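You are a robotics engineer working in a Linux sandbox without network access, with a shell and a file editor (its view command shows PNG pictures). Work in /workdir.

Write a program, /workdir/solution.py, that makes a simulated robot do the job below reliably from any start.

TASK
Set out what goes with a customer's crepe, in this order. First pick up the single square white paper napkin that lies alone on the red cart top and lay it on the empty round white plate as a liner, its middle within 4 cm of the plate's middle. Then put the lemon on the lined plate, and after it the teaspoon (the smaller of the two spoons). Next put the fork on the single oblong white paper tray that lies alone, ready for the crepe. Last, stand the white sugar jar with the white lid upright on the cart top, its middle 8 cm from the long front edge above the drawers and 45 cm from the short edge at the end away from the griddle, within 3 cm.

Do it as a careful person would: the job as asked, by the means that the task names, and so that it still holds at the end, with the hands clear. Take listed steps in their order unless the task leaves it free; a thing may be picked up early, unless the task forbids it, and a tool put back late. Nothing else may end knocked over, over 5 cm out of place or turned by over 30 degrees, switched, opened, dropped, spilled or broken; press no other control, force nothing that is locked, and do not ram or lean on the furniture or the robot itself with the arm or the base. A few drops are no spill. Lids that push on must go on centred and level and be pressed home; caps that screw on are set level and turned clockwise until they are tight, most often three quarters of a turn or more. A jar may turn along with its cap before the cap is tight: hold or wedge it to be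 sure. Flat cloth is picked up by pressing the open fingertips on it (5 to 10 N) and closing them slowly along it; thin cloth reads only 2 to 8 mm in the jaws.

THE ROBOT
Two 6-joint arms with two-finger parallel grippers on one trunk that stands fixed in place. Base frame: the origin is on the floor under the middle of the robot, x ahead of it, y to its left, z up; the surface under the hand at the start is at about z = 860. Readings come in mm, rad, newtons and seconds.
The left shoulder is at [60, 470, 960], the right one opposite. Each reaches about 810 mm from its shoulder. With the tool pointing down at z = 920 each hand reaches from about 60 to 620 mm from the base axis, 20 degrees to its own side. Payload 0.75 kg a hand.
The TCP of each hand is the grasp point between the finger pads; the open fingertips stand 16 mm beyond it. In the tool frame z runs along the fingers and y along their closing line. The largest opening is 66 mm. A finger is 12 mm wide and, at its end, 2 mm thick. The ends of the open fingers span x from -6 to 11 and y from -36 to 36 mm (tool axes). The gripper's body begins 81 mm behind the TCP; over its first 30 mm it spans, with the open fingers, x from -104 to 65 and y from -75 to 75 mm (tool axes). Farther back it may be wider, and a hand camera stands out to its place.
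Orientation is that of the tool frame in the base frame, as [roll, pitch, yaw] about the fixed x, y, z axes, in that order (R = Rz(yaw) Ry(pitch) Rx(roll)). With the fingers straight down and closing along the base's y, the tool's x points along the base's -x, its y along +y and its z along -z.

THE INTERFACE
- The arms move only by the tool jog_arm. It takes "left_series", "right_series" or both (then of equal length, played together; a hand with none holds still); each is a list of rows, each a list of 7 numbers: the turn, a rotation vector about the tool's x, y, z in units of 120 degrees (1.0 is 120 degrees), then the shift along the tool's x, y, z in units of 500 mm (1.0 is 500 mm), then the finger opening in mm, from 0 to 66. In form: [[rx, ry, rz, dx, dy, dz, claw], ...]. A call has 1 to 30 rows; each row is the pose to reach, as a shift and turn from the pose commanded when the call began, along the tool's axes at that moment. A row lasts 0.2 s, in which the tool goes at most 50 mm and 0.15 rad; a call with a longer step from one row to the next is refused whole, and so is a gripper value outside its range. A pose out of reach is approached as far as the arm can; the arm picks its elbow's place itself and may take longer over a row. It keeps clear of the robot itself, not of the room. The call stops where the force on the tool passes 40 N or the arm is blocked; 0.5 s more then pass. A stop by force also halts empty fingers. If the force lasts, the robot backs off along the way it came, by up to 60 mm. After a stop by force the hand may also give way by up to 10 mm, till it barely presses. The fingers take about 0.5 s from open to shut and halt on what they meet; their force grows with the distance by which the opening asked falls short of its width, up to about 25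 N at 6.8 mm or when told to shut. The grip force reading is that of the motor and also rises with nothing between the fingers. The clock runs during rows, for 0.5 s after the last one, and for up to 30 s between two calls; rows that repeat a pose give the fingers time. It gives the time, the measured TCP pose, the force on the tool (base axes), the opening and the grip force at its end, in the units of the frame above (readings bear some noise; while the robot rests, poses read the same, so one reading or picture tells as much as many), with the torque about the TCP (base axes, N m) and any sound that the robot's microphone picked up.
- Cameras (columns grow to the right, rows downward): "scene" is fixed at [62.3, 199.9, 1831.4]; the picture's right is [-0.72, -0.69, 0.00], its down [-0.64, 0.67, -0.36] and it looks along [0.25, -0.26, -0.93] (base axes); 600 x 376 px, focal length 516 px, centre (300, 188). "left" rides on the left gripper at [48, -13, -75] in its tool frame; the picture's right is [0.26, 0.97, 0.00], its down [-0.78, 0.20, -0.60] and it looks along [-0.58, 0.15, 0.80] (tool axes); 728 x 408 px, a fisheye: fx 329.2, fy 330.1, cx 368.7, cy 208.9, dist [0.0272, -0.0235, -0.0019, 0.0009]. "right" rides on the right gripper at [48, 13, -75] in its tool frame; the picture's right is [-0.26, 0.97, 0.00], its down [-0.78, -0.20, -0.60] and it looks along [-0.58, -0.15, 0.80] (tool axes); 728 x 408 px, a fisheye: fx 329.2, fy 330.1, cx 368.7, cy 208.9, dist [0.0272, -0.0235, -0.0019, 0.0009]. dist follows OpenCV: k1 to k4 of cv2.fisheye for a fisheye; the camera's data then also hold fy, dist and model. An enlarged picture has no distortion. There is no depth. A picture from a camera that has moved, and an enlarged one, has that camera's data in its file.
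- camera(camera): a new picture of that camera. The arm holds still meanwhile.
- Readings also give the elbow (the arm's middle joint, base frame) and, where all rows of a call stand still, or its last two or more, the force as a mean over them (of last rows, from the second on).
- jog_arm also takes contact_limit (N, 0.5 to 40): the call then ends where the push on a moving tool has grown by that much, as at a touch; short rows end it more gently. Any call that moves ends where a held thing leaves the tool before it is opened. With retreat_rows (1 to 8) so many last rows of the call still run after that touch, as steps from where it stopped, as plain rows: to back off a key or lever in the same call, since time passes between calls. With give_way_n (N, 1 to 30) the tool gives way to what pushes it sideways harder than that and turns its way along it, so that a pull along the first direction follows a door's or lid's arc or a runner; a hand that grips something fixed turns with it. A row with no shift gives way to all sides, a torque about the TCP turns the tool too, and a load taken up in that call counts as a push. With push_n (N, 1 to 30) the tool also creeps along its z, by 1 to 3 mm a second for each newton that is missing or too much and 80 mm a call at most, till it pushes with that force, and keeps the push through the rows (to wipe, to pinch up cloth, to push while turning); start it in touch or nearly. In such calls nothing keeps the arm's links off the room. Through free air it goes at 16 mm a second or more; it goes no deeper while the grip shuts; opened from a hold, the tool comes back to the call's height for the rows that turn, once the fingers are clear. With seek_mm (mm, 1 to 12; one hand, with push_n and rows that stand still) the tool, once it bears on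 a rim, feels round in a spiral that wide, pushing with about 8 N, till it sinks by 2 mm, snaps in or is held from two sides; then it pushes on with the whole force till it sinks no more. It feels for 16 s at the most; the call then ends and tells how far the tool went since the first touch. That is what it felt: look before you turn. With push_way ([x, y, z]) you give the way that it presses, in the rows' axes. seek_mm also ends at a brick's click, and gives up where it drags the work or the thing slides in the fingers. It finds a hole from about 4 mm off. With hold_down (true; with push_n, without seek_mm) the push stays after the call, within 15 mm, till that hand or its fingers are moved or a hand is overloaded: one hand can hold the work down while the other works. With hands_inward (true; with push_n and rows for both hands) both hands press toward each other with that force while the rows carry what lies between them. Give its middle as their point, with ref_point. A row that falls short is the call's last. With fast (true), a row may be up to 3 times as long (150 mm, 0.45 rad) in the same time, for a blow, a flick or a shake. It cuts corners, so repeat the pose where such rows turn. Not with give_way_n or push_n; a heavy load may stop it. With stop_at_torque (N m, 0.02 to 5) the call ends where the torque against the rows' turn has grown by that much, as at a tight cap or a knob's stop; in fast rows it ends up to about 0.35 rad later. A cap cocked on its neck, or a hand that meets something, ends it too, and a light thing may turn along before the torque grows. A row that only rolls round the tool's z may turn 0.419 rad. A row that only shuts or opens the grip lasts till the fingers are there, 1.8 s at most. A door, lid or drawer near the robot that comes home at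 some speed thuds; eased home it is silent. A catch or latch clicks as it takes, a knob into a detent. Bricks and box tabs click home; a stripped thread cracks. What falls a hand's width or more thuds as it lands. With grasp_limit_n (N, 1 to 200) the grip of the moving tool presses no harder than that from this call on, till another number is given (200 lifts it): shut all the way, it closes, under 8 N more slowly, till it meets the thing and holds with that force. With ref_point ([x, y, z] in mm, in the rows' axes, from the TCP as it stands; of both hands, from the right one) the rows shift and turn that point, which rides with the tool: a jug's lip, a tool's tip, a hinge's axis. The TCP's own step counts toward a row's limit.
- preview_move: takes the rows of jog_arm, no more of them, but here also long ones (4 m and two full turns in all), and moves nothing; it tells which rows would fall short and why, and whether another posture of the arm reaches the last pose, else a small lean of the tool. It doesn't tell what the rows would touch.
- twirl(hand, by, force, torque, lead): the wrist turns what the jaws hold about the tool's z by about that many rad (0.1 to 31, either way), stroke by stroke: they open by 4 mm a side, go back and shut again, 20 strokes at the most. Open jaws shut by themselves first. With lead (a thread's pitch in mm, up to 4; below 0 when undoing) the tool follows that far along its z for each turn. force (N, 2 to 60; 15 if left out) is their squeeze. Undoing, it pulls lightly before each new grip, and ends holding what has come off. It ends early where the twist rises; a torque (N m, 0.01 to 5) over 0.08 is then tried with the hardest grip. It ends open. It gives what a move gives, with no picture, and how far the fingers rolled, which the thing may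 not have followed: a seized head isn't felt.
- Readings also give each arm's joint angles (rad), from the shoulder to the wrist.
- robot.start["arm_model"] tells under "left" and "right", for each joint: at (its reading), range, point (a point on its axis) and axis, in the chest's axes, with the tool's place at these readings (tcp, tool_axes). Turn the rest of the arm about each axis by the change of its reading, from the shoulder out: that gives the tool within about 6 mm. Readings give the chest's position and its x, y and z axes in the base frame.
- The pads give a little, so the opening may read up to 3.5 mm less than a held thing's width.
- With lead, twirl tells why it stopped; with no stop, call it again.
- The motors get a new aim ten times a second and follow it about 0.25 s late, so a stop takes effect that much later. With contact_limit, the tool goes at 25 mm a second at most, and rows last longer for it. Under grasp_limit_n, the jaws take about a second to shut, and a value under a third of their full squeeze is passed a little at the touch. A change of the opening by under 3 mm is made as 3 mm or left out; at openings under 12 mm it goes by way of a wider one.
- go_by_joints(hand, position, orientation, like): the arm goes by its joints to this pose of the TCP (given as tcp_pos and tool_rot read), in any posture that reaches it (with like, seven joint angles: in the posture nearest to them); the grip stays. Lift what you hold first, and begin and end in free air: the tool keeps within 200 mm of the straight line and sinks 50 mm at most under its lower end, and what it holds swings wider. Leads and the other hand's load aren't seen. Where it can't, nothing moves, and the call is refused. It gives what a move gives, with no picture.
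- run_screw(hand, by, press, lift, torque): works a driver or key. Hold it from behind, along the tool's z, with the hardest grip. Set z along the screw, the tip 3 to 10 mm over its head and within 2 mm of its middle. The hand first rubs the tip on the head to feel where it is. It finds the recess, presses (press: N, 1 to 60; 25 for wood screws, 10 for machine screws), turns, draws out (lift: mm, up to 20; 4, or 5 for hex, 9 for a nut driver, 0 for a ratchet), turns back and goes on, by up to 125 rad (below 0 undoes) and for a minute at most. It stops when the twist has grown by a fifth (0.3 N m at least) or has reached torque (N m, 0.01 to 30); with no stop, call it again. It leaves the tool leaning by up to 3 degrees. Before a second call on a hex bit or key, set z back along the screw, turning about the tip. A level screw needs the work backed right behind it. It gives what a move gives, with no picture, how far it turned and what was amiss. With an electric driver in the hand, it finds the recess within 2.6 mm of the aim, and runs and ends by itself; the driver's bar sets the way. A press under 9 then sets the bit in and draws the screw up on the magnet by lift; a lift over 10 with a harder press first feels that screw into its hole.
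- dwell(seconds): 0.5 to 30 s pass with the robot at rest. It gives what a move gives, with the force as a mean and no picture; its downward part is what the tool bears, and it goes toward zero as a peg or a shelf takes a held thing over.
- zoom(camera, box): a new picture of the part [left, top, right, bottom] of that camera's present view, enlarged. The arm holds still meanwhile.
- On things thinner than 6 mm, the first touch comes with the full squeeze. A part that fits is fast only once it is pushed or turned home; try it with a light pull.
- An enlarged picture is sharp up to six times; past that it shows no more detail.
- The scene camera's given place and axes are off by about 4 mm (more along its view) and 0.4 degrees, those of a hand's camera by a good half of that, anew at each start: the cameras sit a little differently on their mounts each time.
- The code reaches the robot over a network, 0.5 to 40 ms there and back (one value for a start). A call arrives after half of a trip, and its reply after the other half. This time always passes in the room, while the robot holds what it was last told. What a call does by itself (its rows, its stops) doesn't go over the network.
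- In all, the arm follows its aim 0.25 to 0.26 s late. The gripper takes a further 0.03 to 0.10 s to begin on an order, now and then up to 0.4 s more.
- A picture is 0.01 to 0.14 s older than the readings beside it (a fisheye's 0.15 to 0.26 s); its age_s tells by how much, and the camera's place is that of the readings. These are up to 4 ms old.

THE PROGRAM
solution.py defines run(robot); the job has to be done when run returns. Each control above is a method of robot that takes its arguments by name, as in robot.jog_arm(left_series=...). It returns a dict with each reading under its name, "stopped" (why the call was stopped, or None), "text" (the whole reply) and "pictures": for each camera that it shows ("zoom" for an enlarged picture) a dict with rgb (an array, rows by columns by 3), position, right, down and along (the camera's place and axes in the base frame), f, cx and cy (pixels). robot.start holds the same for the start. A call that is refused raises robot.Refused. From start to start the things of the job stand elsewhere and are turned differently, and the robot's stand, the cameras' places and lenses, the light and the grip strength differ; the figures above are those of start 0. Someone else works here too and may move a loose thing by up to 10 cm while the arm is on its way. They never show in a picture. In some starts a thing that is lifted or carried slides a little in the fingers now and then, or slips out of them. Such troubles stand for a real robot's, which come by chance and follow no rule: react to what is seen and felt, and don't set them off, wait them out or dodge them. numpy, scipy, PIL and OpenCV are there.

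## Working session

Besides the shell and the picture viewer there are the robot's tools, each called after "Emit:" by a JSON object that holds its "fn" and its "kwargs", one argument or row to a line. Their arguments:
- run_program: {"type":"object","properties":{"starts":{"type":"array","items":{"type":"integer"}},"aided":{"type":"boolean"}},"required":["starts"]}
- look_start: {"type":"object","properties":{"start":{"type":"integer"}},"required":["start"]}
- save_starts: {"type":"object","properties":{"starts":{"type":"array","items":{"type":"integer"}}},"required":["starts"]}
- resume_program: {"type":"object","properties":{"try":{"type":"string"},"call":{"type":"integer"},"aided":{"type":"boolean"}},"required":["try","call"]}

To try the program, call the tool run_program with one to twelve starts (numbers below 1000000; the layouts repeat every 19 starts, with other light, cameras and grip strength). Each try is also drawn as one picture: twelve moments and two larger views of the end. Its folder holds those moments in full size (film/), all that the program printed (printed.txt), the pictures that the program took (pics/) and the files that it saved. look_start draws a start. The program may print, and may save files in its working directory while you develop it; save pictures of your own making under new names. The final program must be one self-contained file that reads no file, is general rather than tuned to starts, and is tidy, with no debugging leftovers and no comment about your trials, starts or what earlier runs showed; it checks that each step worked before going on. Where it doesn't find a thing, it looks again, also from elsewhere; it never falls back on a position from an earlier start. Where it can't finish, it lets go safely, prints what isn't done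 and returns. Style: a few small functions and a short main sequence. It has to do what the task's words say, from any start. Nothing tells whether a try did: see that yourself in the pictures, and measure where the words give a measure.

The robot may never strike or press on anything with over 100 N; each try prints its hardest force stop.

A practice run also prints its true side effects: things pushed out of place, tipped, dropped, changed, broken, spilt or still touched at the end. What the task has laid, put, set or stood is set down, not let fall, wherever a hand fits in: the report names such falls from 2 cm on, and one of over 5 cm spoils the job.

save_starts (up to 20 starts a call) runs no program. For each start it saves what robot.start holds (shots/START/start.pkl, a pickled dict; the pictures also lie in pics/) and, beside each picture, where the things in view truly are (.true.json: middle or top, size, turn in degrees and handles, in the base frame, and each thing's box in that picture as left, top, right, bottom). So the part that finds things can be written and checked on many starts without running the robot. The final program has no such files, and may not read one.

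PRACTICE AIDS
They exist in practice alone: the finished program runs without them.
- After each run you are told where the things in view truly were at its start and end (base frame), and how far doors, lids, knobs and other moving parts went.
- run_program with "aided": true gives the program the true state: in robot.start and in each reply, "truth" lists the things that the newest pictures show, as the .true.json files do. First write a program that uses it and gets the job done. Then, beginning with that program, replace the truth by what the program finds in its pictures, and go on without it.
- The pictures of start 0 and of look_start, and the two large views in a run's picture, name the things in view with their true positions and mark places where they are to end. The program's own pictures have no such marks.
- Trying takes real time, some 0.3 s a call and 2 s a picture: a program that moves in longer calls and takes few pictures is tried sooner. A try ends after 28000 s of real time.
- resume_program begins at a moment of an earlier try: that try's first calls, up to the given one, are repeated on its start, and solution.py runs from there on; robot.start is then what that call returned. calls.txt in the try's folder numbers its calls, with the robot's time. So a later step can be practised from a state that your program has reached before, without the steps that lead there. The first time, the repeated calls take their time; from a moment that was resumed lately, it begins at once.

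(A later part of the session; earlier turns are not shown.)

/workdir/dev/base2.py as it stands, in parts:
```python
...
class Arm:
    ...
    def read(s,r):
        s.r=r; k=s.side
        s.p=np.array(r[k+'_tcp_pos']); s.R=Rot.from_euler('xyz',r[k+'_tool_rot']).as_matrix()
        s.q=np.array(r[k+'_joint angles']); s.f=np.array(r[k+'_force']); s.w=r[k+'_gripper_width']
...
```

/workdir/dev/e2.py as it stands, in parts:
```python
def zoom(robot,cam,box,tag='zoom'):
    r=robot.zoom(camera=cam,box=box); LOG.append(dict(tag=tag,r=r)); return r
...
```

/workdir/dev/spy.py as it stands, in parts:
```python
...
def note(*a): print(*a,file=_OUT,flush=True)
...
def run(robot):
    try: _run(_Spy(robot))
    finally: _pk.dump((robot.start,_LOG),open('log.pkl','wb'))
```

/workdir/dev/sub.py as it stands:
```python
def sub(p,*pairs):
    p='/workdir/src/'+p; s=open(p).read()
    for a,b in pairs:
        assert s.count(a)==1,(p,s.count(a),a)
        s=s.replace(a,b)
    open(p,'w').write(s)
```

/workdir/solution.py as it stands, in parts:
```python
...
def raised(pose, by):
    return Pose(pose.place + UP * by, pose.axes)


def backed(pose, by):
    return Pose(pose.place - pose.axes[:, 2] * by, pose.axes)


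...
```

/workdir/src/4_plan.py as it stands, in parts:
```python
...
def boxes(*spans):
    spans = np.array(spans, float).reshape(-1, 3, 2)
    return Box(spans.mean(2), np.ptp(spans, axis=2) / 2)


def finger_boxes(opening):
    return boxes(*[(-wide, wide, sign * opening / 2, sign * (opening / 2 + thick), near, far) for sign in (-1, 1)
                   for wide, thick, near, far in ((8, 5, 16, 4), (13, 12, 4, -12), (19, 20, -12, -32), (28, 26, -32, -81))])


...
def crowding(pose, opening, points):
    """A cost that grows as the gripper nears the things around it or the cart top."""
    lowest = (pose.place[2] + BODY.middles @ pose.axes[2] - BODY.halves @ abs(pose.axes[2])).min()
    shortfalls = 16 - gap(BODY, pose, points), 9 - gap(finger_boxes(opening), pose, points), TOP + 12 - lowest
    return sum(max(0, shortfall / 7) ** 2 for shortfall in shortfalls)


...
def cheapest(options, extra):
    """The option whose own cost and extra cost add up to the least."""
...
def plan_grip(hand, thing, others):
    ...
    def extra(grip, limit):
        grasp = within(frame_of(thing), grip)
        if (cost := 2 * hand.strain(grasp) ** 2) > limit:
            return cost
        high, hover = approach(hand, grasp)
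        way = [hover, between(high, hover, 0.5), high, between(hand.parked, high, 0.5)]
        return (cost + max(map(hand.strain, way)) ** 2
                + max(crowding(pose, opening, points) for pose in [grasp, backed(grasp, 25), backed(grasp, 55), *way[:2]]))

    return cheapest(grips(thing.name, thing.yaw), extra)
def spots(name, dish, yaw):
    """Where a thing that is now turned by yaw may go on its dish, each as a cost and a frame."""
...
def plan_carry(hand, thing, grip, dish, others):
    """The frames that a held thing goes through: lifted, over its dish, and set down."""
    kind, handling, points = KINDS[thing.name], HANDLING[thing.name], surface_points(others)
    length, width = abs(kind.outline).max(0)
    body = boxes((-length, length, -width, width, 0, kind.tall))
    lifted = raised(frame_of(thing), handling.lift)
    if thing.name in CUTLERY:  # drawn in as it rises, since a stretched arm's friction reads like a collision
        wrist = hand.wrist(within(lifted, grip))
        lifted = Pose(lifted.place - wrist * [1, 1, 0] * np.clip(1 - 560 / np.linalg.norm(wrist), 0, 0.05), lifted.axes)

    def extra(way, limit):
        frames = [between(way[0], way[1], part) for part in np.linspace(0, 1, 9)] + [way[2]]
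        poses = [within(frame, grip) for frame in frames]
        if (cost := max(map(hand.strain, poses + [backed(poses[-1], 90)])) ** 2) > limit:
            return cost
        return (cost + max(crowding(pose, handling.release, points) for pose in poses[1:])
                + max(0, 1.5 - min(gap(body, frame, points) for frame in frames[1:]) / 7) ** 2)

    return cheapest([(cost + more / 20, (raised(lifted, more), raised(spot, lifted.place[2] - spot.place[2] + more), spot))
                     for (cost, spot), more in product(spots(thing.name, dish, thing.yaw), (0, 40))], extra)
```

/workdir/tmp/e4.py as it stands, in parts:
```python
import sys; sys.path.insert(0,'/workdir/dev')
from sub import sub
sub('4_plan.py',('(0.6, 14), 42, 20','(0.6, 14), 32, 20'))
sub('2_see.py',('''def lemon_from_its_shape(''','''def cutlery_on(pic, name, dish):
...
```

```bash
cd /workdir && cat src/5_job.py
```

```text
# ---------------------------------------------------------------- the job

STEPS = ("napkin", "lemon", "teaspoon", "fork", "jar")
TRIES = 5
DISHES = {"napkin": "plate", "lemon": "plate", "teaspoon": "plate", "fork": "tray"}
JAR_SPOT = Pose(np.array([80.0, 450.0, 0.0]), np.eye(3))  # from the cart's corner
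WORK_AREA = np.array([450.0, 80.0, TOP]), 450  # middle and radius of what the hands can get at
REACH = 850
LOOKOUTS = {"left": ((380, 200, -40), (480, 150, -20), (220, 200, -40)),  # x, y, heading in degrees
            "right": ((350, -250, 30), (200, -330, 30))}
CORNER = "cart's corner"


class Cart:
    """The robot at the cart, and what it knows of the things there."""

    def __init__(self, robot):
        self.robot = robot
        self.hands = {side: Hand(robot, side) for side in ("left", "right")}
        self.scene, self.guesses, self.things = None, [], {}
        self.front = self.corner = None
        self.first = None  # a picture with the plate still empty, and the things in it
        self.doubted = []  # things that a hand's camera did not find at their place

    def marks(self, but=None):
        return [thing for thing in self.others(but, "jar") if KINDS[thing.name].colour is pale and thing.whole]

    def others(self, *but):
        return [thing for name, thing in self.things.items() if name not in but]

    def take_in(self, pic, things):
        """Note things as a picture shows them, each at the height of what it lies on."""
        for thing in things:
            if thing.name in DISHES:
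                dishes = [dish for dish in self.others() if dish.name in FLOORS and depth_in(dish, thing.place) > 0]
                height = max([FLOORS[dish.name] for dish in dishes], default=0) + KINDS[thing.name].height
                thing = thing._replace(place=thing.place * [1, 1, 0] + UP * (TOP + height))
            self.things[thing.name] = lemon_from_its_shape(pic, thing) if thing.name == "lemon" else thing

    def find_corner(self, pic):
        self.front = self.front or front_edge(pic)
        self.corner = self.corner or self.front and cart_corner(pic, self.front)

    def candidates(self, pic):
        """What a picture shows in the work area; a thing to be moved has to be in reach of its hand."""
        return [thing for name in KINDS for thing in search(pic, name, *WORK_AREA)
                if name not in HANDLING or apart(thing.place, self.hands[HANDLING[name].side].shoulder) < REACH]

    def survey(self):
        """Find all things anew with the fixed camera."""
        self.scene = self.robot.camera(camera="scene")["pictures"]["scene"]
        self.guesses = self.candidates(self.scene)
        self.things = {}
        self.take_in(self.scene, sort_out(self.guesses))
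        self.find_corner(self.scene)
        note('SURVEY', *[f"{t.name[:5]} {t.place[0]:.0f},{t.place[1]:.0f},{t.yaw / DEG:.0f} {merit(t):.2f};" for t in self.things.values()], self.corner and self.corner.place)

    def enlarged(self, place):
        size = np.array(self.scene["rgb"].shape[1::-1])
        half = size / size[1] * 130 * self.scene["f"] / np.linalg.norm(self.scene["position"] - place)
        middle = np.clip(project(self.scene, place), half, size - half)
        return self.robot.zoom(camera="scene", box=[*(middle - half).tolist(), *(middle + half).tolist()])["pictures"]["zoom"]

    def tell_apart(self, name):
        """Make sure of a piece of cutlery in enlarged pictures: on its dish, then wherever it may lie."""
        self.things.pop(name, None)
        pic = self.enlarged(self.goal(name).place)
        self.take_in(pic, cutlery_on(pic, name, self.things[DISHES[name]]))
        for guess in sorted(self.guesses, key=lambda guess: (guess.name != name, -merit(guess))):
            if guess.name in CUTLERY and name not in self.things:
                pic = self.enlarged(foot(guess))
                rivals = [thing for rival in CUTLERY for thing in search(pic, rival, foot(guess), 70, 2)]
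                note('   rivals', foot(guess), *[f"{t.name[:3]} {t.score:.2f} {t.whole:.2f};" for t in rivals[::2]])
                self.take_in(pic, [thing for thing in sort_out(rivals) if thing.name == name and self.trusts(thing)])

    def trusts(self, thing):
        """Other steel things can look like cutlery: it has to show clearly, or be new at its place."""
        new = refine(self.first[0], thing).score < 0.4 * thing.score
        return merit(thing) > (0.42 if new else 0.6)

    def look_around(self, name):
        """Search for what a step needs with the hands' cameras, past the shut and the open fingers."""
        for hand in sorted(self.hands.values(), key=lambda hand: hand.side != HANDLING[name].side):
            for opening, (x, y, heading) in product((0, 66), LOOKOUTS[hand.side]):
                if not (lacking := self.lacks(name)):
                    break
                hand.go(Pose(np.array([x, y, TOP + 230]), tool(heading * DEG)), opening, slack=15)
                pic = hand.look(self.marks())
                if CORNER in lacking:
                    self.find_corner(pic)
                found = sort_out(filter(self.backs_up, self.candidates(pic)))
                note('AROUND', *[f"{t.name[:5]} {t.place[0]:.0f},{t.place[1]:.0f},{t.yaw / DEG:.0f} {merit(t):.2f};" for t in found])
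                self.take_in(pic, [thing for thing in found if thing.name in lacking
                                   and not any(same_spot(thing, other) for other in self.others())])
            hand.go(hand.parked, 66, slack=40)

    def backs_up(self, thing):
        """A hand's camera is believed where the fixed one has a like guess, or where it leaves no doubt."""
        return merit(thing) > 0.75 or any(guess.name == thing.name and apart(guess.place, thing.place) < 25
                                          for guess in self.guesses)

    def lacks(self, name):
        """What a step needs and is not found."""
        return {name, DISHES.get(name, CORNER)} - {*self.things, self.corner and CORNER}

    def find(self, name):
        """Find a step's thing and its goal, if need be from elsewhere."""
        if name in CUTLERY and DISHES[name] in self.things:
            self.tell_apart(name)
        if self.lacks(name) == {"napkin"} and self.first:
            self.take_in(self.scene, creased_napkin(*self.first, self.scene, self.things))
        if self.lacks(name):
            self.look_around(name)
        if self.lacks(name):
            raise Trouble("not found: " + ", ".join(self.lacks(name)))
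        self.first = self.first or (self.scene, self.things)
        note('FOUND', self.things[name], 'off %.0f' % apart(self.things[name].place, self.goal(name).place))

    def doubt(self, name):
        """Give up a try as a thing seems to have moved, unless that has proved wrong at this very place."""
        thing = self.things[name]
        if not any(old.name == name and apart(old.place, thing.place) < 4 for old in self.doubted):
            self.doubted.append(thing)
            raise Trouble(f"the {name} is not where it was")

    def goal(self, name):
        if name == "jar":
            return within(self.corner, JAR_SPOT)
        return raised(frame_of(self.things[DISHES[name]]), FLOORS[DISHES[name]])

    def done(self, name):
        thing = self.things[name]
        if name in ("napkin", "jar"):
            return apart(thing.place, self.goal(name).place) < (30 if name == "napkin" else 20)
        return depth_in(self.things[DISHES[name]], 0.3 * thing.place + 0.7 * outline_of(thing)[0]).min() > 0


def look_closer(cart, hand, thing):
    """The thing as the hand's camera finds it; it has to be about where it was."""
    pic = hand.look(cart.marks())
    if thing.name == "jar":
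        seen = jar_from_the_side(pic, thing)
    elif thing.name == "lemon":
        seen = lemon_from_its_shape(pic, thing)._replace(score=0 if has_left(pic, thing) else 1)
    elif thing.whole:
        seen = refine(pic, match(pic, thing.name, foot(thing), 25, thing.yaw + np.arange(-24, 25, 4) * DEG, 1.5)[0])
    else:
        seen = thing
    note('   closer', seen.name, seen.place, seen.place - thing.place, '%.0f %.2f %.2f' % ((seen.yaw - thing.yaw) / DEG, seen.score, seen.whole), 'err', hand.error[:3], hand.error[3:] / DEG)
    sight = (thing.place - pic["position"]) / np.linalg.norm(thing.place - pic["position"])
    if seen.score < 0.35 or np.linalg.norm(np.cross(seen.place - thing.place, sight)) > 17:
        cart.doubt(thing.name)
        return thing
    if thing.name in CUTLERY:  # a slanted view tells little about its place along its length
        along = toward(seen.yaw)
        seen = seen._replace(place=seen.place - 0.7 * along * (along @ (seen.place - thing.place)))
    return seen


def take_round(cart, hand, thing, grip):
    """Bring the open fingers round the lemon or the jar, looking on the way, and shut them."""
    for distance in (62, 42):
        hand.go(backed(within(frame_of(thing), grip), distance), step=12, slack=3)
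        thing = look_closer(cart, hand, thing)
    hand.go(within(frame_of(thing), grip), step=10, slack=6)
    hand.grip(0, 5)
    return thing


def take_flat(cart, hand, thing, grip):
    """Set the fingertips down on the napkin or beside a handle, and shut them there."""
    grasp = within(frame_of(thing), grip)
    hand.go(raised(backed(grasp, 20), 20), HANDLING[thing.name].opening, step=20, slack=5)
    hand.go(raised(grasp, 10), step=10, slack=5)
    if thing.name == "napkin":
        hand.press(7)
        if has_left(hand.look(cart.marks("napkin")), thing):
            cart.doubt("napkin")
        hand.press(7, 0, rows=12)
    else:
        look_closer(cart, hand, thing)
        for opening in (14, 0):  # the tips of a tilted hand rise as they close
            hand.press(5)
            hand.grip(opening)
    return thing


def holds(hand, name):
    least, most = HANDLING[name].widths
    return hand.opening == 0 and least <= hand.width - hand.shut_width <= most


def pick_up(cart, hand, name):
    """Take hold of a thing. Gives the thing as last seen and the tool's pose in its frame."""
    thing = cart.things[name]
    grip = plan_grip(hand, thing, cart.others(name))
    high, hover = approach(hand, within(frame_of(thing), grip))
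    hand.go(high, 66)
    hand.look(cart.marks())
    note('   high err', hand.error[:3], hand.error[3:] / DEG)
    hand.go(hover, step=30, slack=8)
    take = take_round if name in ("lemon", "jar") else take_flat
    thing = take(cart, hand, look_closer(cart, hand, thing), grip)
    note('   grasp off', hand.pose.place - within(frame_of(thing), grip).place)
    if not holds(hand, name):
        raise Trouble(f"the fingers do not hold the {name}")
    miss = frame_of(thing).axes.T @ (hand.pose.place - frame_of(thing).place) - grip.place
    closing = grip.axes[:, 1]  # along this line the fingers have drawn the thing to their middle
    return thing, Pose(grip.place + miss - closing * (closing @ miss), grip.axes)


def let_go(hand, name):
    """Lower what the hand holds until it is borne, and open the fingers."""
    handling = HANDLING[name]
    hand.press(handling.force, rows=handling.rows)
    if name == "napkin":  # pressed open, so that it spreads out again
        hand.press(handling.force, handling.release, rows=12)
    else:
        hand.jog(raised(hand.pose, 6))
        hand.grip(handling.release, 1 if name in CUTLERY else 6)


def put_down(cart, hand, thing, grip):
    """Carry a thing low over the top to its goal; if that fails, take it back to where it was."""
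    name, handling = thing.name, HANDLING[thing.name]
    clear = 20 if name in CUTLERY else 12  # a piece that has rolled on edge hangs lower
    frames = plan_carry(hand, thing, grip, cart.goal(name), cart.others(name, "tray"))
    lifted, over, spot, origin = (within(frame, grip) for frame in (*frames, frame_of(thing)))
    try:
        if name in CUTLERY:  # straight up first, which takes the press off the fingertips
            hand.go(raised(origin, 30), step=12, slack=40)
        hand.go(lifted, step=12, slack=7)
        hand.go(over, step=handling.step, slack=7)
        hand.look(cart.marks(name))
        note('   over err', hand.error[:3], hand.error[3:] / DEG)
        hand.go(raised(spot, clear), step=10, slack=5)
        if name in DISHES and has_left(hand.look(cart.marks(name)), cart.things[DISHES[name]]):
            cart.doubt(DISHES[name])
    except Trouble:
        for pose in (raised(hand.pose, lifted.place[2] - hand.pose.place[2]), lifted, raised(origin, clear)):
            if holds(hand, name):
                hand.jog(pose, step=handling.step)
        raise
    finally:
        if holds(hand, name):
            let_go(hand, name)
        if name == "jar":  # its lid is wider than the open fingers: they have to leave it at its waist
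            hand.grip(handling.release)
            hand.go(raised(hand.pose, origin.place[2] - hand.pose.place[2]), step=10, slack=7)
    note('   put off', hand.pose.place - spot.place)


def withdraw(hand, opening):
    """Open the fingers, take the hand away from what it is at, and park it."""
    if hand.opening < opening:
        hand.grip(opening, 4)
    hand.jog(raised(backed(hand.pose, 20), 0 if hand.side == "right" else 15), step=10)
    hand.jog(backed(hand.pose, 60), step=20)
    hand.jog(approach(hand, backed(hand.pose, -100))[0], step=35)
    hand.go(hand.parked, 66, slack=40)


def do_step(cart, name):
    """Bring a thing to its goal, and try again until the fixed camera shows it there."""
    hand = cart.hands[HANDLING[name].side]
    cart.find(name)
    for _ in range(TRIES):
        note('STEP', name)
        try:
            put_down(cart, hand, *pick_up(cart, hand, name))
        except Trouble as trouble:
            print(trouble); note('TROUBLE', trouble)
        finally:
            withdraw(hand, HANDLING[name].release)
        cart.survey()
        cart.find(name)
        if cart.done(name):
            return
    raise Trouble(f"the {name} does not get to its place")


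def run(robot):
    cart, open_steps = Cart(robot), list(STEPS)
    try:
        for hand in cart.hands.values():
            hand.get_ready()
        cart.survey()
        for name in STEPS:
            do_step(cart, name)
            open_steps.remove(name)
        cart.enlarged(cart.goal("lemon").place)  # debug
    except (Trouble, robot.Refused) as trouble:
        print(f"{trouble}; not done: {', '.join(open_steps)}")
```

```bash
cd /workdir && cat > final.py <<'EOF'
"""Build the clean solution.py from src/."""
import re, subprocess
text = "".join(open(f"/workdir/src/{n}.py").read() for n in ("1_head", "2_see", "3_hand", "4_plan", "5_job"))
text = text.replace("; note('TROUBLE', trouble)", "")
lines = [l for l in text.split("\n") if not l.lstrip().startswith("note(") and "# debug" not in l]
text = "\n".join(lines)
assert "note(" not in text
open("/workdir/solution.py", "w").write(text)
for i, l in enumerate(lines, 1):
    if len(l) > 120:
        print("long", i, len(l), l.strip()[:60])
print(len(lines), "lines")
subprocess.run("python -m py_compile solution.py; python -m pyflakes solution.py", shell=True, cwd="/workdir")
EOF
python final.py; ls; cat dev/spy.py
```

```text
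long 527 124 for wide, thick, near, far in ((8, 5, 16, 4), (13, 12, 4, -1
long 608 123 + max(crowding(pose, opening, points) for pose in [grasp, ba
long 649 123 return cheapest([(cost + more / 20, (raised(lifted, more), r
long 713 126 return self.robot.zoom(camera="scene", box=[*(middle - half)
935 lines
__pycache__
build.sh
dev
final.py
pics
runs
shots
solution.py
src
start0
tmp

# ---- development only: log every call ----
import pickle as _pk, traceback as _tb, time as _tm
_LOG=[]; _OUT=open('trace.txt','w')
np.set_printoptions(precision=1,suppress=True,linewidth=200)
def note(*a): print(*a,file=_OUT,flush=True)
class _Spy:
    def __init__(s,robot): s._r=robot; s.start=robot.start; s.Refused=robot.Refused; s.n=0
    def __getattr__(s,name):
        def call(**kw):
            r=getattr(s._r,name)(**kw); s.n+=1; _LOG.append((name,kw,r))
            extra=[l[:230] for l in r['text'].split('\n') if not l.startswith(('time','left_','right_','chest','taken')) and 'allow a turn' not in l and 'f, cx' not in l]
            k=kw.get('hand') or ('left' if 'left_series' in kw else 'right' if 'right_series' in kw else None)
            opts={a:b for a,b in kw.items() if 'series' not in a and a not in('hand','like','orientation')}
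            if k and k+'_tcp_pos' in r: note(s.n,'%.1f'%r['time'],k[0],name[:3],np.array(r[k+'_tcp_pos']),'F',np.array(r[k+'_force']),'w',r[k+'_gripper_width'],r[k+'_gripper_force'],'q',np.degrees(r[k+'_joint angles'])[[3,4,5,6]].round().astype(int),opts or '',extra or '')
            else: note(s.n,name,opts,extra or '')
            return r
        return call
_run=run
def run(robot):
    try: _run(_Spy(robot))
    finally: _pk.dump((robot.start,_LOG),open('log.pkl','wb'))
python3.13: No module named pyflakes
```

```bash
cd /workdir && cp -r src tmp/src_before_final && python - <<'EOF'
import sys
sys.path.insert(0,'/workdir/dev')
from sub import sub
sub('4_plan.py',
("""    return boxes(*[(-wide, wide, sign * opening / 2, sign * (opening / 2 + thick), near, far) for sign in (-1, 1)
                   for wide, thick, near, far in ((8, 5, 16, 4), (13, 12, 4, -12), (19, 20, -12, -32), (28, 26, -32, -81))])
""","""    parts = (8, 5, 16, 4), (13, 12, 4, -12), (19, 20, -12, -32), (28, 26, -32, -81)
    return boxes(*[(-wide, wide, sign * opening / 2, sign * (opening / 2 + thick), near, far)
                   for sign in (-1, 1) for wide, thick, near, far in parts])
"""),
("""        return (cost + max(map(hand.strain, way)) ** 2
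                + max(crowding(pose, opening, points) for pose in [grasp, backed(grasp, 25), backed(grasp, 55), *way[:2]]))
""","""        low = [grasp, backed(grasp, 25), backed(grasp, 55), *way[:2]]
        return cost + max(map(hand.strain, way)) ** 2 + max(crowding(pose, opening, points) for pose in low)
"""),
("""    return cheapest([(cost + more / 20, (raised(lifted, more), raised(spot, lifted.place[2] - spot.place[2] + more), spot))
                     for (cost, spot), more in product(spots(thing.name, dish, thing.yaw), (0, 40))], extra)
""","""    ways = [(cost + more / 20, (raised(lifted, more), raised(spot, lifted.place[2] - spot.place[2] + more), spot))
            for (cost, spot), more in product(spots(thing.name, dish, thing.yaw), (0, 40))]
    return cheapest(ways, extra)
"""))
sub('5_job.py',
("""        return self.robot.zoom(camera="scene", box=[*(middle - half).tolist(), *(middle + half).tolist()])["pictures"]["zoom"]
""","""        box = np.concatenate([middle - half, middle + half]).tolist()
        return self.robot.zoom(camera="scene", box=box)["pictures"]["zoom"]
"""))
EOF
python final.py; grep -n "print\|debug\|#" solution.py
```

```text
938 lines
17:TOP = 860.0  # height of the cart top
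72:# ---------------------------------------------------------------- pictures
130:# ---------------------------------------------------------------- things
143:# outline about the middle, its height, the thing's full height, colour, turn that repeats it, least merit
159:FLOORS = {"plate": 6.0, "tray": 2.0}  # their height over the cart top
375:# ---------------------------------------------------------------- hands
504:# ---------------------------------------------------------------- planning
506:# hand, opening to grasp with, opening that lets go, widths that tell a hold, lift,
507:# mm a row when carrying, force and rows for setting down
511:    "lemon": Handling("left", 66, 66, (45, 63), 42, 20, 2, 6),  # barely pressed, or it squeezes the napkin out
516:FINGERTIP = 16.0  # beyond the TCP
565:    if name == "napkin":  # its crease is to run along the way to the plate, so that no side folds under
575:        for along in (2, -10, -22, -34):  # a handle may roll in the fingers, least so at its neck and untilted
626:        if name == "lemon":  # on the far side, so that the teaspoon need not pass over it
638:    if thing.name in CUTLERY:  # drawn in as it rises, since a stretched arm's friction reads like a collision
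655:# ---------------------------------------------------------------- the job
660:JAR_SPOT = Pose(np.array([80.0, 450.0, 0.0]), np.eye(3))  # from the cart's corner
661:WORK_AREA = np.array([450.0, 80.0, TOP]), 450  # middle and radius of what the hands can get at
663:LOOKOUTS = {"left": ((380, 200, -40), (480, 150, -20), (220, 200, -40)),  # x, y, heading in degrees
676:        self.first = None  # a picture with the plate still empty, and the things in it
677:        self.doubted = []  # things that a hand's camera did not find at their place
804:    if thing.name in CUTLERY:  # a slanted view tells little about its place along its length
832:        for opening in (14, 0):  # the tips of a tilted hand rise as they close
856:    closing = grip.axes[:, 1]  # along this line the fingers have drawn the thing to their middle
864:    if name == "napkin":  # pressed open, so that it spreads out again
874:    clear = 20 if name in CUTLERY else 12  # a piece that has rolled on edge hangs lower
878:        if name in CUTLERY:  # straight up first, which takes the press off the fingertips
894:        if name == "jar":  # its lid is wider than the open fingers: they have to leave it at its waist
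917:            print(trouble)
937:        print(f"{trouble}; not done: {', '.join(open_steps)}")
python3.13: No module named pyflakes
```

Emit:
{"fn": "run_program", "kwargs": {
  "starts": [1000,1001,1002,1003,1004,1005,1006,1007,1008,1009,1010,1011]
}}

```text
start 1000: the program ran to its end; ended at 376 s after 224 calls; force stops 0; side effects: plate was pushed out of place; picture: runs/030_start1000/film.png
truly, at the start (base frame, mm): paper napkin middle [290.0, 280.0, 860.0], its own corners [[227.0, 338.0, 860.0], [232.0, 217.0, 860.0], [353.0, 222.0, 860.0], [348.0, 343.0, 860.0]], 100% lying open; side plate middle [480.0, 260.0, 870.0], turned -90.0 degrees; lemon middle [439.0, 86.0, 888.0], turned 4.0 degrees; teaspoon middle [560.0, 88.0, 867.0], turned -37.0 degrees; fork middle [370.0, 50.0, 871.0], turned -90.0 degrees; paper tray middle [270.0, 50.0, 864.0], turned 0.0 degrees; sugar jar middle [450.0, -100.0, 928.0], turned -90.0 degrees; cart front strip top [320.0, 540.0, 860.0], turned -90.0 degrees; white sugar lid middle [450.0, -100.0, 994.0], turned -90.0 degrees; crepe griddle plug middle [510.0, 543.0, 978.0], turned 180.0 degrees; steel ladle tray middle [715.0, 297.0, 868.0], turned -89.0 degrees; crepe middle [620.0, -250.0, 866.0], its own corners [[534.0, -164.0, 866.0], [533.0, -337.0, 866.0], [707.0, -337.0, 866.0], [695.0, -149.0, 866.0]], 100% lying open; crepe platter middle [620.0, -250.0, 869.0], turned -90.0 degrees; oil dish middle [680.0, 540.0, 875.0], turned -90.0 degrees
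truly, at the end (base frame, mm): paper napkin middle [504.0, 267.0, 871.0], its own corners [[491.0, 315.0, 862.0], [440.0, 240.0, 877.0], [545.0, 203.0, 867.0], [567.0, 302.0, 869.0]], 76% lying open; side plate middle [527.0, 259.0, 870.0], turned -125.0 degrees; lemon middle [485.0, 227.0, 892.0], turned -42.0 degrees; teaspoon middle [559.0, 276.0, 875.0], turned -54.0 degrees; fork middle [266.0, 51.0, 874.0], turned -89.0 degrees; paper tray middle [270.0, 50.0, 864.0], turned 0.0 degrees; sugar jar middle [280.0, -151.0, 928.0], turned -81.0 degrees; cart front strip top [320.0, 540.0, 860.0], turned -90.0 degrees; white sugar lid middle [280.0, -151.0, 994.0], turned -81.0 degrees
the left hand was stopped: stopped in row 8 (left hand): the held thing left the tool; the commanded pose is now the measured one
the plate is not where it was
the left hand was stopped: stopped in row 6 (left hand): the held thing left the tool; the commanded pose is now the measured one

start 1001: the program ran to its end; ended at 239 s after 150 calls; force stops 0; side effects: none; picture: runs/030_start1001/film.png
truly, at the start (base frame, mm): paper napkin middle [290.0, 280.0, 860.0], its own corners [[227.0, 338.0, 860.0], [232.0, 217.0, 860.0], [353.0, 222.0, 860.0], [348.0, 343.0, 860.0]], 100% lying open; side plate middle [480.0, 260.0, 870.0], turned -90.0 degrees; lemon middle [434.0, 4.0, 888.0], turned 79.0 degrees; teaspoon middle [565.0, 77.0, 867.0], turned 112.0 degrees; fork middle [370.0, 50.0, 871.0], turned -90.0 degrees; paper tray middle [270.0, 50.0, 864.0], turned 0.0 degrees; sugar jar middle [450.0, -100.0, 928.0], turned -90.0 degrees; cart front strip top [320.0, 540.0, 860.0], turned -90.0 degrees; white sugar lid middle [450.0, -100.0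, 994.0], turned -90.0 degrees; crepe griddle plug middle [510.0, 543.0, 978.0], turned -180.0 degrees; crepe middle [620.0, -250.0, 866.0], its own corners [[534.0, -164.0, 866.0], [533.0, -337.0, 866.0], [707.0, -337.0, 866.0], [695.0, -149.0, 866.0]], 100% lying open; crepe platter middle [620.0, -250.0, 869.0], turned -90.0 degrees
truly, at the end (base frame, mm): paper napkin middle [482.0, 263.0, 872.0], its own corners [[428.0, 317.0, 872.0], [418.0, 224.0, 866.0], [534.0, 209.0, 871.0], [537.0, 297.0, 866.0]], 81% lying open; side plate middle [480.0, 260.0, 870.0], turned -90.0 degrees; lemon middle [488.0, 290.0, 895.0], turned -180.0 degrees; teaspoon middle [483.0, 218.0, 877.0], turned -177.0 degrees; fork middle [270.0, 49.0, 874.0], turned -88.0 degrees; paper tray middle [270.0, 51.0, 864.0], turned 0.0 degrees; sugar jar middle [288.0, -141.0, 928.0], turned -89.0 degrees; cart front strip top [320.0, 540.0, 860.0], turned -90.0 degrees; white sugar lid middle [288.0, -141.0, 994.0], turned -89.0 degrees

start 1002: the program ran to its end; ended at 243 s after 151 calls; force stops 0; side effects: none; picture: runs/030_start1002/film.png
truly, at the start (base frame, mm): paper napkin middle [340.0, 330.0, 860.0], its own corners [[277.0, 388.0, 860.0], [282.0, 267.0, 860.0], [403.0, 272.0, 860.0], [398.0, 393.0, 860.0]], 100% lying open; side plate middle [530.0, 310.0, 870.0], turned -90.0 degrees; lemon middle [489.0, 60.0, 888.0], turned 177.0 degrees; teaspoon middle [586.0, 137.0, 867.0], turned 15.0 degrees; fork middle [420.0, 100.0, 871.0], turned -90.0 degrees; paper tray middle [320.0, 100.0, 864.0], turned 0.0 degrees; sugar jar middle [500.0, -50.0, 928.0], turned -90.0 degrees; cart front strip top [370.0, 590.0, 860.0], turned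 -90.0 degrees; white sugar lid middle [500.0, -50.0, 994.0], turned -90.0 degrees; crepe griddle plug middle [560.0, 593.0, 978.0], turned -180.0 degrees; steel ladle tray middle [765.0, 347.0, 868.0], turned -89.0 degrees; oil dish middle [730.0, 590.0, 875.0], turned -90.0 degrees; crepe griddle cord middle [561.0, 744.0, 875.0]
truly, at the end (base frame, mm): paper napkin middle [525.0, 313.0, 870.0], its own corners [[471.0, 364.0, 873.0], [472.0, 274.0, 866.0], [582.0, 259.0, 866.0], [577.0, 366.0, 871.0]], 85% lying open; side plate middle [530.0, 310.0, 870.0], turned -90.0 degrees; lemon middle [539.0, 334.0, 895.0], turned 177.0 degrees; teaspoon middle [528.0, 267.0, 877.0], turned -7.0 degrees; fork middle [319.0, 99.0, 874.0], turned -89.0 degrees; paper tray middle [320.0, 100.0, 864.0], turned 0.0 degrees; sugar jar middle [330.0, -98.0, 928.0], turned -90.0 degrees; cart front strip top [370.0, 590.0, 860.0], turned -90.0 degrees; white sugar lid middle [330.0, -98.0, 994.0], turned -90.0 degrees

start 1003: the program ran to its end; ended at 264 s after 166 calls; force stops 0; side effects: none; picture: runs/030_start1003/film.png
truly, at the start (base frame, mm): paper napkin middle [290.0, 230.0, 860.0], its own corners [[227.0, 288.0, 860.0], [232.0, 167.0, 860.0], [353.0, 172.0, 860.0], [348.0, 293.0, 860.0]], 100% lying open; side plate middle [480.0, 210.0, 870.0], turned -90.0 degrees; lemon middle [448.0, -37.0, 888.0], turned -176.0 degrees; teaspoon middle [575.0, 7.0, 867.0], turned -42.0 degrees; fork middle [370.0, 0.0, 871.0], turned -90.0 degrees; paper tray middle [270.0, 0.0, 864.0], turned 0.0 degrees; sugar jar middle [450.0, -150.0, 928.0], turned -90.0 degrees; cart front strip top [320.0, 490.0, 860.0], turned -90.0 degrees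; white sugar lid middle [450.0, -150.0, 994.0], turned -90.0 degrees; crepe middle [620.0, -300.0, 866.0], its own corners [[534.0, -214.0, 866.0], [533.0, -387.0, 866.0], [707.0, -387.0, 866.0], [695.0, -199.0, 866.0]], 100% lying open; crepe platter middle [620.0, -300.0, 869.0], turned -90.0 degrees
truly, at the end (base frame, mm): paper napkin middle [482.0, 204.0, 870.0], its own corners [[423.0, 255.0, 866.0], [431.0, 157.0, 869.0], [542.0, 155.0, 875.0], [537.0, 250.0, 866.0]], 87% lying open; side plate middle [480.0, 210.0, 870.0], turned -90.0 degrees; lemon middle [485.0, 237.0, 895.0], turned 170.0 degrees; teaspoon middle [473.0, 176.0, 875.0], turned -8.0 degrees; fork middle [271.0, 1.0, 874.0], turned -89.0 degrees; paper tray middle [270.0, 0.0, 864.0], turned 0.0 degrees; sugar jar middle [279.0, -203.0, 928.0], turned -90.0 degrees; cart front strip top [320.0, 490.0, 860.0], turned -90.0 degrees; white sugar lid middle [279.0, -203.0, 994.0], turned -90.0 degrees
the teaspoon is not where it was

start 1004: the program ran to its end; ended at 273 s after 172 calls; force stops 0; side effects: none; picture: runs/030_start1004/film.png
truly, at the start (base frame, mm): paper napkin middle [290.0, 280.0, 860.0], its own corners [[227.0, 338.0, 860.0], [232.0, 217.0, 860.0], [353.0, 222.0, 860.0], [348.0, 343.0, 860.0]], 100% lying open; side plate middle [480.0, 260.0, 870.0], turned -90.0 degrees; lemon middle [447.0, 47.0, 888.0], turned 132.0 degrees; teaspoon middle [664.0, 69.0, 867.0], turned -3.0 degrees; fork middle [370.0, 50.0, 871.0], turned -90.0 degrees; paper tray middle [270.0, 50.0, 864.0], turned 0.0 degrees; sugar jar middle [450.0, -100.0, 928.0], turned -90.0 degrees; cart front strip top [320.0, 540.0, 860.0], turned -90.0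 degrees; white sugar lid middle [450.0, -100.0, 994.0], turned -90.0 degrees; crepe griddle plug middle [510.0, 543.0, 978.0], turned 180.0 degrees; oil dish middle [680.0, 540.0, 875.0], turned -90.0 degrees; steel ladle tray middle [715.0, 297.0, 868.0], turned -89.0 degrees; crepe griddle cord middle [511.0, 693.0, 875.0]; oiling pad middle [800.0, 540.0, 899.0], turned -90.0 degrees; crepe middle [620.0, -250.0, 866.0], its own corners [[534.0, -164.0, 866.0], [533.0, -337.0, 866.0], [707.0, -337.0, 866.0], [695.0, -149.0, 866.0]], 100% lying open; crepe platter middle [620.0, -250.0, 869.0], turned -90.0 degrees
truly, at the end (base frame, mm): paper napkin middle [482.0, 262.0, 871.0], its own corners [[428.0, 311.0, 866.0], [429.0, 210.0, 866.0], [538.0, 217.0, 871.0], [539.0, 296.0, 868.0]], 77% lying open; side plate middle [480.0, 260.0, 870.0], turned -90.0 degrees; lemon middle [486.0, 291.0, 895.0], turned -178.0 degrees; teaspoon middle [492.0, 235.0, 874.0], turned 21.0 degrees; fork middle [272.0, 49.0, 874.0], turned -89.0 degrees; paper tray middle [271.0, 51.0, 864.0], turned 1.0 degrees; sugar jar middle [275.0, -151.0, 928.0], turned -90.0 degrees; cart front strip top [320.0, 540.0, 860.0], turned -90.0 degrees; white sugar lid middle [275.0, -151.0, 994.0], turned -90.0 degrees
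the fork is not where it was

start 1005: the program ran to its end; ended at 235 s after 145 calls; force stops 0; side effects: none; picture: runs/030_start1005/film.png
truly, at the start (base frame, mm): paper napkin middle [340.0, 330.0, 860.0], its own corners [[277.0, 388.0, 860.0], [282.0, 267.0, 860.0], [403.0, 272.0, 860.0], [398.0, 393.0, 860.0]], 100% lying open; side plate middle [530.0, 310.0, 870.0], turned -90.0 degrees; lemon middle [500.0, 85.0, 888.0], turned 159.0 degrees; teaspoon middle [649.0, 110.0, 867.0], turned 176.0 degrees; fork middle [420.0, 100.0, 871.0], turned -90.0 degrees; paper tray middle [320.0, 100.0, 864.0], turned 0.0 degrees; sugar jar middle [500.0, -50.0, 928.0], turned -90.0 degrees; cart front strip top [370.0, 590.0, 860.0], turned -90.0 degrees; white sugar lid middle [500.0, -50.0, 994.0], turned -90.0 degrees; crepe griddle plug middle [560.0, 593.0, 978.0], turned -180.0 degrees
truly, at the end (base frame, mm): paper napkin middle [534.0, 310.0, 870.0], its own corners [[474.0, 356.0, 866.0], [476.0, 260.0, 871.0], [592.0, 260.0, 873.0], [592.0, 360.0, 873.0]], 85% lying open; side plate middle [530.0, 310.0, 870.0], turned -90.0 degrees; lemon middle [535.0, 335.0, 895.0], turned -180.0 degrees; teaspoon middle [547.0, 275.0, 876.0], turned -165.0 degrees; fork middle [321.0, 97.0, 874.0], turned -88.0 degrees; paper tray middle [320.0, 100.0, 864.0], turned 0.0 degrees; sugar jar middle [328.0, -97.0, 928.0], turned -90.0 degrees; cart front strip top [370.0, 590.0, 860.0], turned -90.0 degrees; white sugar lid middle [328.0, -97.0, 994.0], turned -90.0 degrees

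start 1006: the program ran to its end; ended at 254 s after 161 calls; force stops 0; side effects: none; picture: runs/030_start1006/film.png
truly, at the start (base frame, mm): paper napkin middle [290.0, 330.0, 860.0], its own corners [[228.0, 388.0, 860.0], [232.0, 267.0, 860.0], [353.0, 272.0, 860.0], [348.0, 393.0, 860.0]], 100% lying open; side plate middle [480.0, 310.0, 870.0], turned -90.0 degrees; lemon middle [448.0, 133.0, 888.0], turned 39.0 degrees; teaspoon middle [584.0, 73.0, 867.0], turned 170.0 degrees; fork middle [370.0, 100.0, 871.0], turned -90.0 degrees; paper tray middle [270.0, 100.0, 864.0], turned 0.0 degrees; sugar jar middle [450.0, -50.0, 928.0], turned -90.0 degrees; cart front strip top [320.0, 590.0, 860.0], turned -90.0 degrees; white sugar lid middle [450.0, -50.0, 994.0], turned -90.0 degrees; crepe griddle plug middle [510.0, 593.0, 978.0], turned 180.0 degrees; crepe middle [620.0, -200.0, 866.0], its own corners [[534.0, -114.0, 866.0], [533.0, -287.0, 866.0], [707.0, -287.0, 866.0], [695.0, -99.0, 866.0]], 100% lying open; crepe platter middle [620.0, -200.0, 869.0], turned -90.0 degrees; steel ladle tray middle [715.0, 347.0, 868.0], turned -89.0 degrees
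truly, at the end (base frame, mm): paper napkin middle [481.0, 309.0, 871.0], its own corners [[424.0, 363.0, 872.0], [425.0, 259.0, 871.0], [538.0, 267.0, 866.0], [539.0, 351.0, 868.0]], 81% lying open; side plate middle [480.0, 310.0, 870.0], turned -90.0 degrees; lemon middle [482.0, 338.0, 895.0], turned -2.0 degrees; teaspoon middle [485.0, 272.0, 876.0], turned -173.0 degrees; fork middle [270.0, 102.0, 874.0], turned -89.0 degrees; paper tray middle [270.0, 100.0, 864.0], turned 0.0 degrees; sugar jar middle [277.0, -100.0, 928.0], turned -90.0 degrees; cart front strip top [320.0, 590.0, 860.0], turned -90.0 degrees; white sugar lid middle [277.0, -100.0, 994.0], turned -90.0 degrees
the fork is not where it was

start 1007: the program ran to its end; ended at 241 s after 147 calls; force stops 0; side effects: none; picture: runs/030_start1007/film.png
truly, at the start (base frame, mm): paper napkin middle [290.0, 230.0, 860.0], its own corners [[227.0, 288.0, 860.0], [232.0, 167.0, 860.0], [353.0, 172.0, 860.0], [348.0, 293.0, 860.0]], 100% lying open; side plate middle [480.0, 210.0, 870.0], turned -90.0 degrees; lemon middle [432.0, -5.0, 888.0], turned -95.0 degrees; teaspoon middle [554.0, 20.0, 867.0], turned -67.0 degrees; fork middle [370.0, 0.0, 871.0], turned -90.0 degrees; paper tray middle [270.0, 0.0, 864.0], turned 0.0 degrees; sugar jar middle [450.0, -150.0, 928.0], turned -90.0 degrees; cart front strip top [320.0, 490.0, 860.0], turned -90.0 degrees; white sugar lid middle [450.0, -150.0, 994.0], turned -90.0 degrees; crepe griddle plug middle [510.0, 493.0, 978.0], turned -180.0 degrees
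truly, at the end (base frame, mm): paper napkin middle [477.0, 215.0, 871.0], its own corners [[416.0, 262.0, 874.0], [418.0, 166.0, 872.0], [535.0, 165.0, 866.0], [528.0, 261.0, 873.0]], 82% lying open; side plate middle [480.0, 210.0, 870.0], turned -90.0 degrees; lemon middle [484.0, 240.0, 895.0], turned -5.0 degrees; teaspoon middle [473.0, 169.0, 877.0], turned -5.0 degrees; fork middle [269.0, -2.0, 874.0], turned -88.0 degrees; paper tray middle [270.0, 0.0, 864.0], turned 0.0 degrees; sugar jar middle [290.0, -189.0, 928.0], turned -91.0 degrees; cart front strip top [320.0, 490.0, 860.0], turned -90.0 degrees; white sugar lid middle [290.0, -189.0, 994.0], turned -91.0 degrees

start 1008: the program ran to its end; ended at 260 s after 163 calls; force stops 0; side effects: none; picture: runs/030_start1008/film.png
truly, at the start (base frame, mm): paper napkin middle [290.0, 280.0, 860.0], its own corners [[227.0, 338.0, 860.0], [232.0, 217.0, 860.0], [353.0, 222.0, 860.0], [348.0, 343.0, 860.0]], 100% lying open; side plate middle [480.0, 260.0, 870.0], turned -90.0 degrees; lemon middle [448.0, 78.0, 888.0], turned 45.0 degrees; teaspoon middle [584.0, 43.0, 867.0], turned 164.0 degrees; fork middle [370.0, 50.0, 871.0], turned -90.0 degrees; paper tray middle [270.0, 50.0, 864.0], turned 0.0 degrees; sugar jar middle [450.0, -100.0, 928.0], turned -90.0 degrees; cart front strip top [320.0, 540.0, 860.0], turned -90.0 degrees; white sugar lid middle [450.0, -100.0, 994.0], turned -90.0 degrees; crepe griddle plug middle [510.0, 543.0, 978.0], turned 180.0 degrees; steel ladle tray middle [715.0, 297.0, 868.0], turned -89.0 degrees
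truly, at the end (base frame, mm): paper napkin middle [479.0, 259.0, 871.0], its own corners [[425.0, 310.0, 871.0], [417.0, 216.0, 871.0], [533.0, 209.0, 866.0], [537.0, 300.0, 869.0]], 80% lying open; side plate middle [480.0, 260.0, 870.0], turned -90.0 degrees; lemon middle [476.0, 290.0, 895.0], turned 4.0 degrees; teaspoon middle [492.0, 220.0, 877.0], turned -166.0 degrees; fork middle [272.0, 51.0, 874.0], turned -88.0 degrees; paper tray middle [270.0, 50.0, 864.0], turned 0.0 degrees; sugar jar middle [278.0, -144.0, 928.0], turned -90.0 degrees; cart front strip top [320.0, 540.0, 860.0], turned -90.0 degrees; white sugar lid middle [278.0, -144.0, 994.0], turned -90.0 degrees
the fork is not where it was

start 1009: the program ran to its end; ended at 240 s after 144 calls; force stops 0; side effects: none; picture: runs/030_start1009/film.png
truly, at the start (base frame, mm): paper napkin middle [290.0, 280.0, 860.0], its own corners [[227.0, 338.0, 860.0], [232.0, 217.0, 860.0], [353.0, 222.0, 860.0], [348.0, 343.0, 860.0]], 100% lying open; side plate middle [480.0, 260.0, 870.0], turned -90.0 degrees; lemon middle [439.0, 98.0, 888.0], turned -102.0 degrees; teaspoon middle [558.0, 70.0, 867.0], turned 138.0 degrees; fork middle [370.0, 50.0, 871.0], turned -90.0 degrees; paper tray middle [270.0, 50.0, 864.0], turned 0.0 degrees; sugar jar middle [450.0, -100.0, 928.0], turned -90.0 degrees; cart front strip top [320.0, 540.0, 860.0], turned -90.0 degrees; white sugar lid middle [450.0, -100.0, 994.0], turned -90.0 degrees; crepe griddle plug middle [510.0, 543.0, 978.0], turned -180.0 degrees; steel ladle tray middle [715.0, 297.0, 868.0], turned -89.0 degrees; oil dish middle [680.0, 540.0, 875.0], turned -90.0 degrees; crepe griddle cord middle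 [511.0, 694.0, 875.0]; crepe middle [620.0, -250.0, 866.0], its own corners [[534.0, -164.0, 866.0], [533.0, -337.0, 866.0], [707.0, -337.0, 866.0], [695.0, -149.0, 866.0]], 100% lying open; crepe platter middle [620.0, -250.0, 869.0], turned -90.0 degrees
truly, at the end (base frame, mm): paper napkin middle [483.0, 260.0, 869.0], its own corners [[424.0, 308.0, 871.0], [423.0, 216.0, 868.0], [542.0, 209.0, 873.0], [537.0, 304.0, 866.0]], 82% lying open; side plate middle [480.0, 260.0, 870.0], turned -90.0 degrees; lemon middle [487.0, 287.0, 895.0], turned -173.0 degrees; teaspoon middle [471.0, 225.0, 876.0], turned 166.0 degrees; fork middle [270.0, 47.0, 874.0], turned -88.0 degrees; paper tray middle [270.0, 50.0, 864.0], turned 0.0 degrees; sugar jar middle [279.0, -147.0, 928.0], turned -92.0 degrees; cart front strip top [320.0, 540.0, 860.0], turned -90.0 degrees; white sugar lid middle [279.0, -147.0, 994.0], turned -92.0 degrees

start 1010: the program ran to its end; ended at 247 s after 154 calls; force stops 0; side effects: none; picture: runs/030_start1010/film.png
truly, at the start (base frame, mm): paper napkin middle [290.0, 330.0, 860.0], its own corners [[227.0, 388.0, 860.0], [232.0, 267.0, 860.0], [353.0, 272.0, 860.0], [348.0, 393.0, 860.0]], 100% lying open; side plate middle [480.0, 310.0, 870.0], turned -90.0 degrees; lemon middle [442.0, 84.0, 888.0], turned 93.0 degrees; teaspoon middle [601.0, 92.0, 867.0], turned -10.0 degrees; fork middle [370.0, 100.0, 871.0], turned -90.0 degrees; paper tray middle [270.0, 100.0, 864.0], turned 0.0 degrees; sugar jar middle [450.0, -50.0, 928.0], turned -90.0 degrees; cart front strip top [320.0, 590.0, 860.0], turned -90.0 degrees; sponge middle [520.0, -440.0, 876.0]; coin middle [620.0, -420.0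, 861.0], turned -10.0 degrees; coin middle [660.0, -470.0, 861.0], turned -50.0 degrees; coin middle [700.0, -430.0, 861.0], turned -90.0 degrees; crepe middle [620.0, -200.0, 866.0], its own corners [[534.0, -114.0, 866.0], [533.0, -287.0, 866.0], [707.0, -287.0, 866.0], [695.0, -99.0, 866.0]], 100% lying open; crepe platter middle [620.0, -200.0, 869.0], turned -90.0 degrees; white sugar lid middle [450.0, -50.0, 994.0], turned -90.0 degrees
truly, at the end (base frame, mm): paper napkin middle [479.0, 299.0, 870.0], its own corners [[426.0, 353.0, 868.0], [421.0, 263.0, 871.0], [529.0, 237.0, 876.0], [543.0, 340.0, 866.0]], 87% lying open; side plate middle [480.0, 310.0, 870.0], turned -90.0 degrees; lemon middle [485.0, 330.0, 895.0], turned 13.0 degrees; teaspoon middle [472.0, 279.0, 877.0], turned 11.0 degrees; fork middle [271.0, 102.0, 874.0], turned -89.0 degrees; paper tray middle [270.0, 100.0, 864.0], turned 0.0 degrees; sugar jar middle [282.0, -101.0, 928.0], turned -91.0 degrees; cart front strip top [320.0, 590.0, 860.0], turned -90.0 degrees; white sugar lid middle [282.0, -101.0, 994.0], turned -91.0 degrees
truly, parts that move: top cart chest drawer slides from 0 (shut) to 475 (open) mm: 0 at the start, 0 to 0 on the way, 0 at the end; second cart chest drawer slides from 0 (shut) to 475 (open) mm: 0 at the start, 0 to 0 on the way, 0 at the end; cart locker drawer slides from 0 (shut) to 475 (open) mm: 0 at the start, 0 to 0 on the way, 0 at the end

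start 1011: the program ran to its end; ended at 245 s after 150 calls; force stops 0; side effects: none; picture: runs/030_start1011/film.png
truly, at the start (base frame, mm): paper napkin middle [290.0, 330.0, 860.0], its own corners [[227.0, 388.0, 860.0], [232.0, 267.0, 860.0], [353.0, 272.0, 860.0], [348.0, 393.0, 860.0]], 100% lying open; side plate middle [480.0, 310.0, 870.0], turned -90.0 degrees; lemon middle [440.0, 50.0, 888.0], turned -85.0 degrees; teaspoon middle [538.0, 70.0, 867.0], turned -117.0 degrees; fork middle [370.0, 100.0, 871.0], turned -90.0 degrees; paper tray middle [270.0, 100.0, 864.0], turned 0.0 degrees; sugar jar middle [450.0, -50.0, 928.0], turned -90.0 degrees; cart front strip top [320.0, 590.0, 860.0], turned -90.0 degrees; white sugar lid middle [450.0, -50.0, 994.0], turned -90.0 degrees; cart locker drawer middle [451.0, -128.0, 737.0], slid to 0.0 (shut 0.0, open 475.0); crepe middle [620.0, -200.0, 866.0], its own corners [[534.0, -114.0, 866.0], [533.0, -287.0, 866.0], [707.0, -287.0, 866.0], [695.0, -99.0, 866.0]], 100% lying open; crepe platter middle [620.0, -200.0, 869.0], turned -90.0 degrees
truly, at the end (base frame, mm): paper napkin middle [480.0, 311.0, 871.0], its own corners [[427.0, 361.0, 866.0], [417.0, 268.0, 871.0], [533.0, 260.0, 866.0], [540.0, 352.0, 866.0]], 83% lying open; side plate middle [480.0, 310.0, 870.0], turned -90.0 degrees; lemon middle [492.0, 341.0, 895.0], turned -4.0 degrees; teaspoon middle [452.0, 274.0, 877.0], turned -40.0 degrees; fork middle [269.0, 101.0, 874.0], turned -88.0 degrees; paper tray middle [270.0, 100.0, 864.0], turned 0.0 degrees; sugar jar middle [273.0, -102.0, 928.0], turned -83.0 degrees; cart front strip top [320.0, 590.0, 860.0], turned -90.0 degrees; white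 sugar lid middle [273.0, -102.0, 994.0], turned -83.0 degrees
truly, parts that move: cart locker drawer slides from 0 (shut) to 475 (open) mm: 0 at the start, 0 to 0 on the way, 0 at the end; top cart chest drawer slides from 0 (shut) to 475 (open) mm: 0 at the start, 0 to 0 on the way, 0 at the end; second cart chest drawer slides from 0 (shut) to 475 (open) mm: 0 at the start, 0 to 0 on the way, 0 at the end
```

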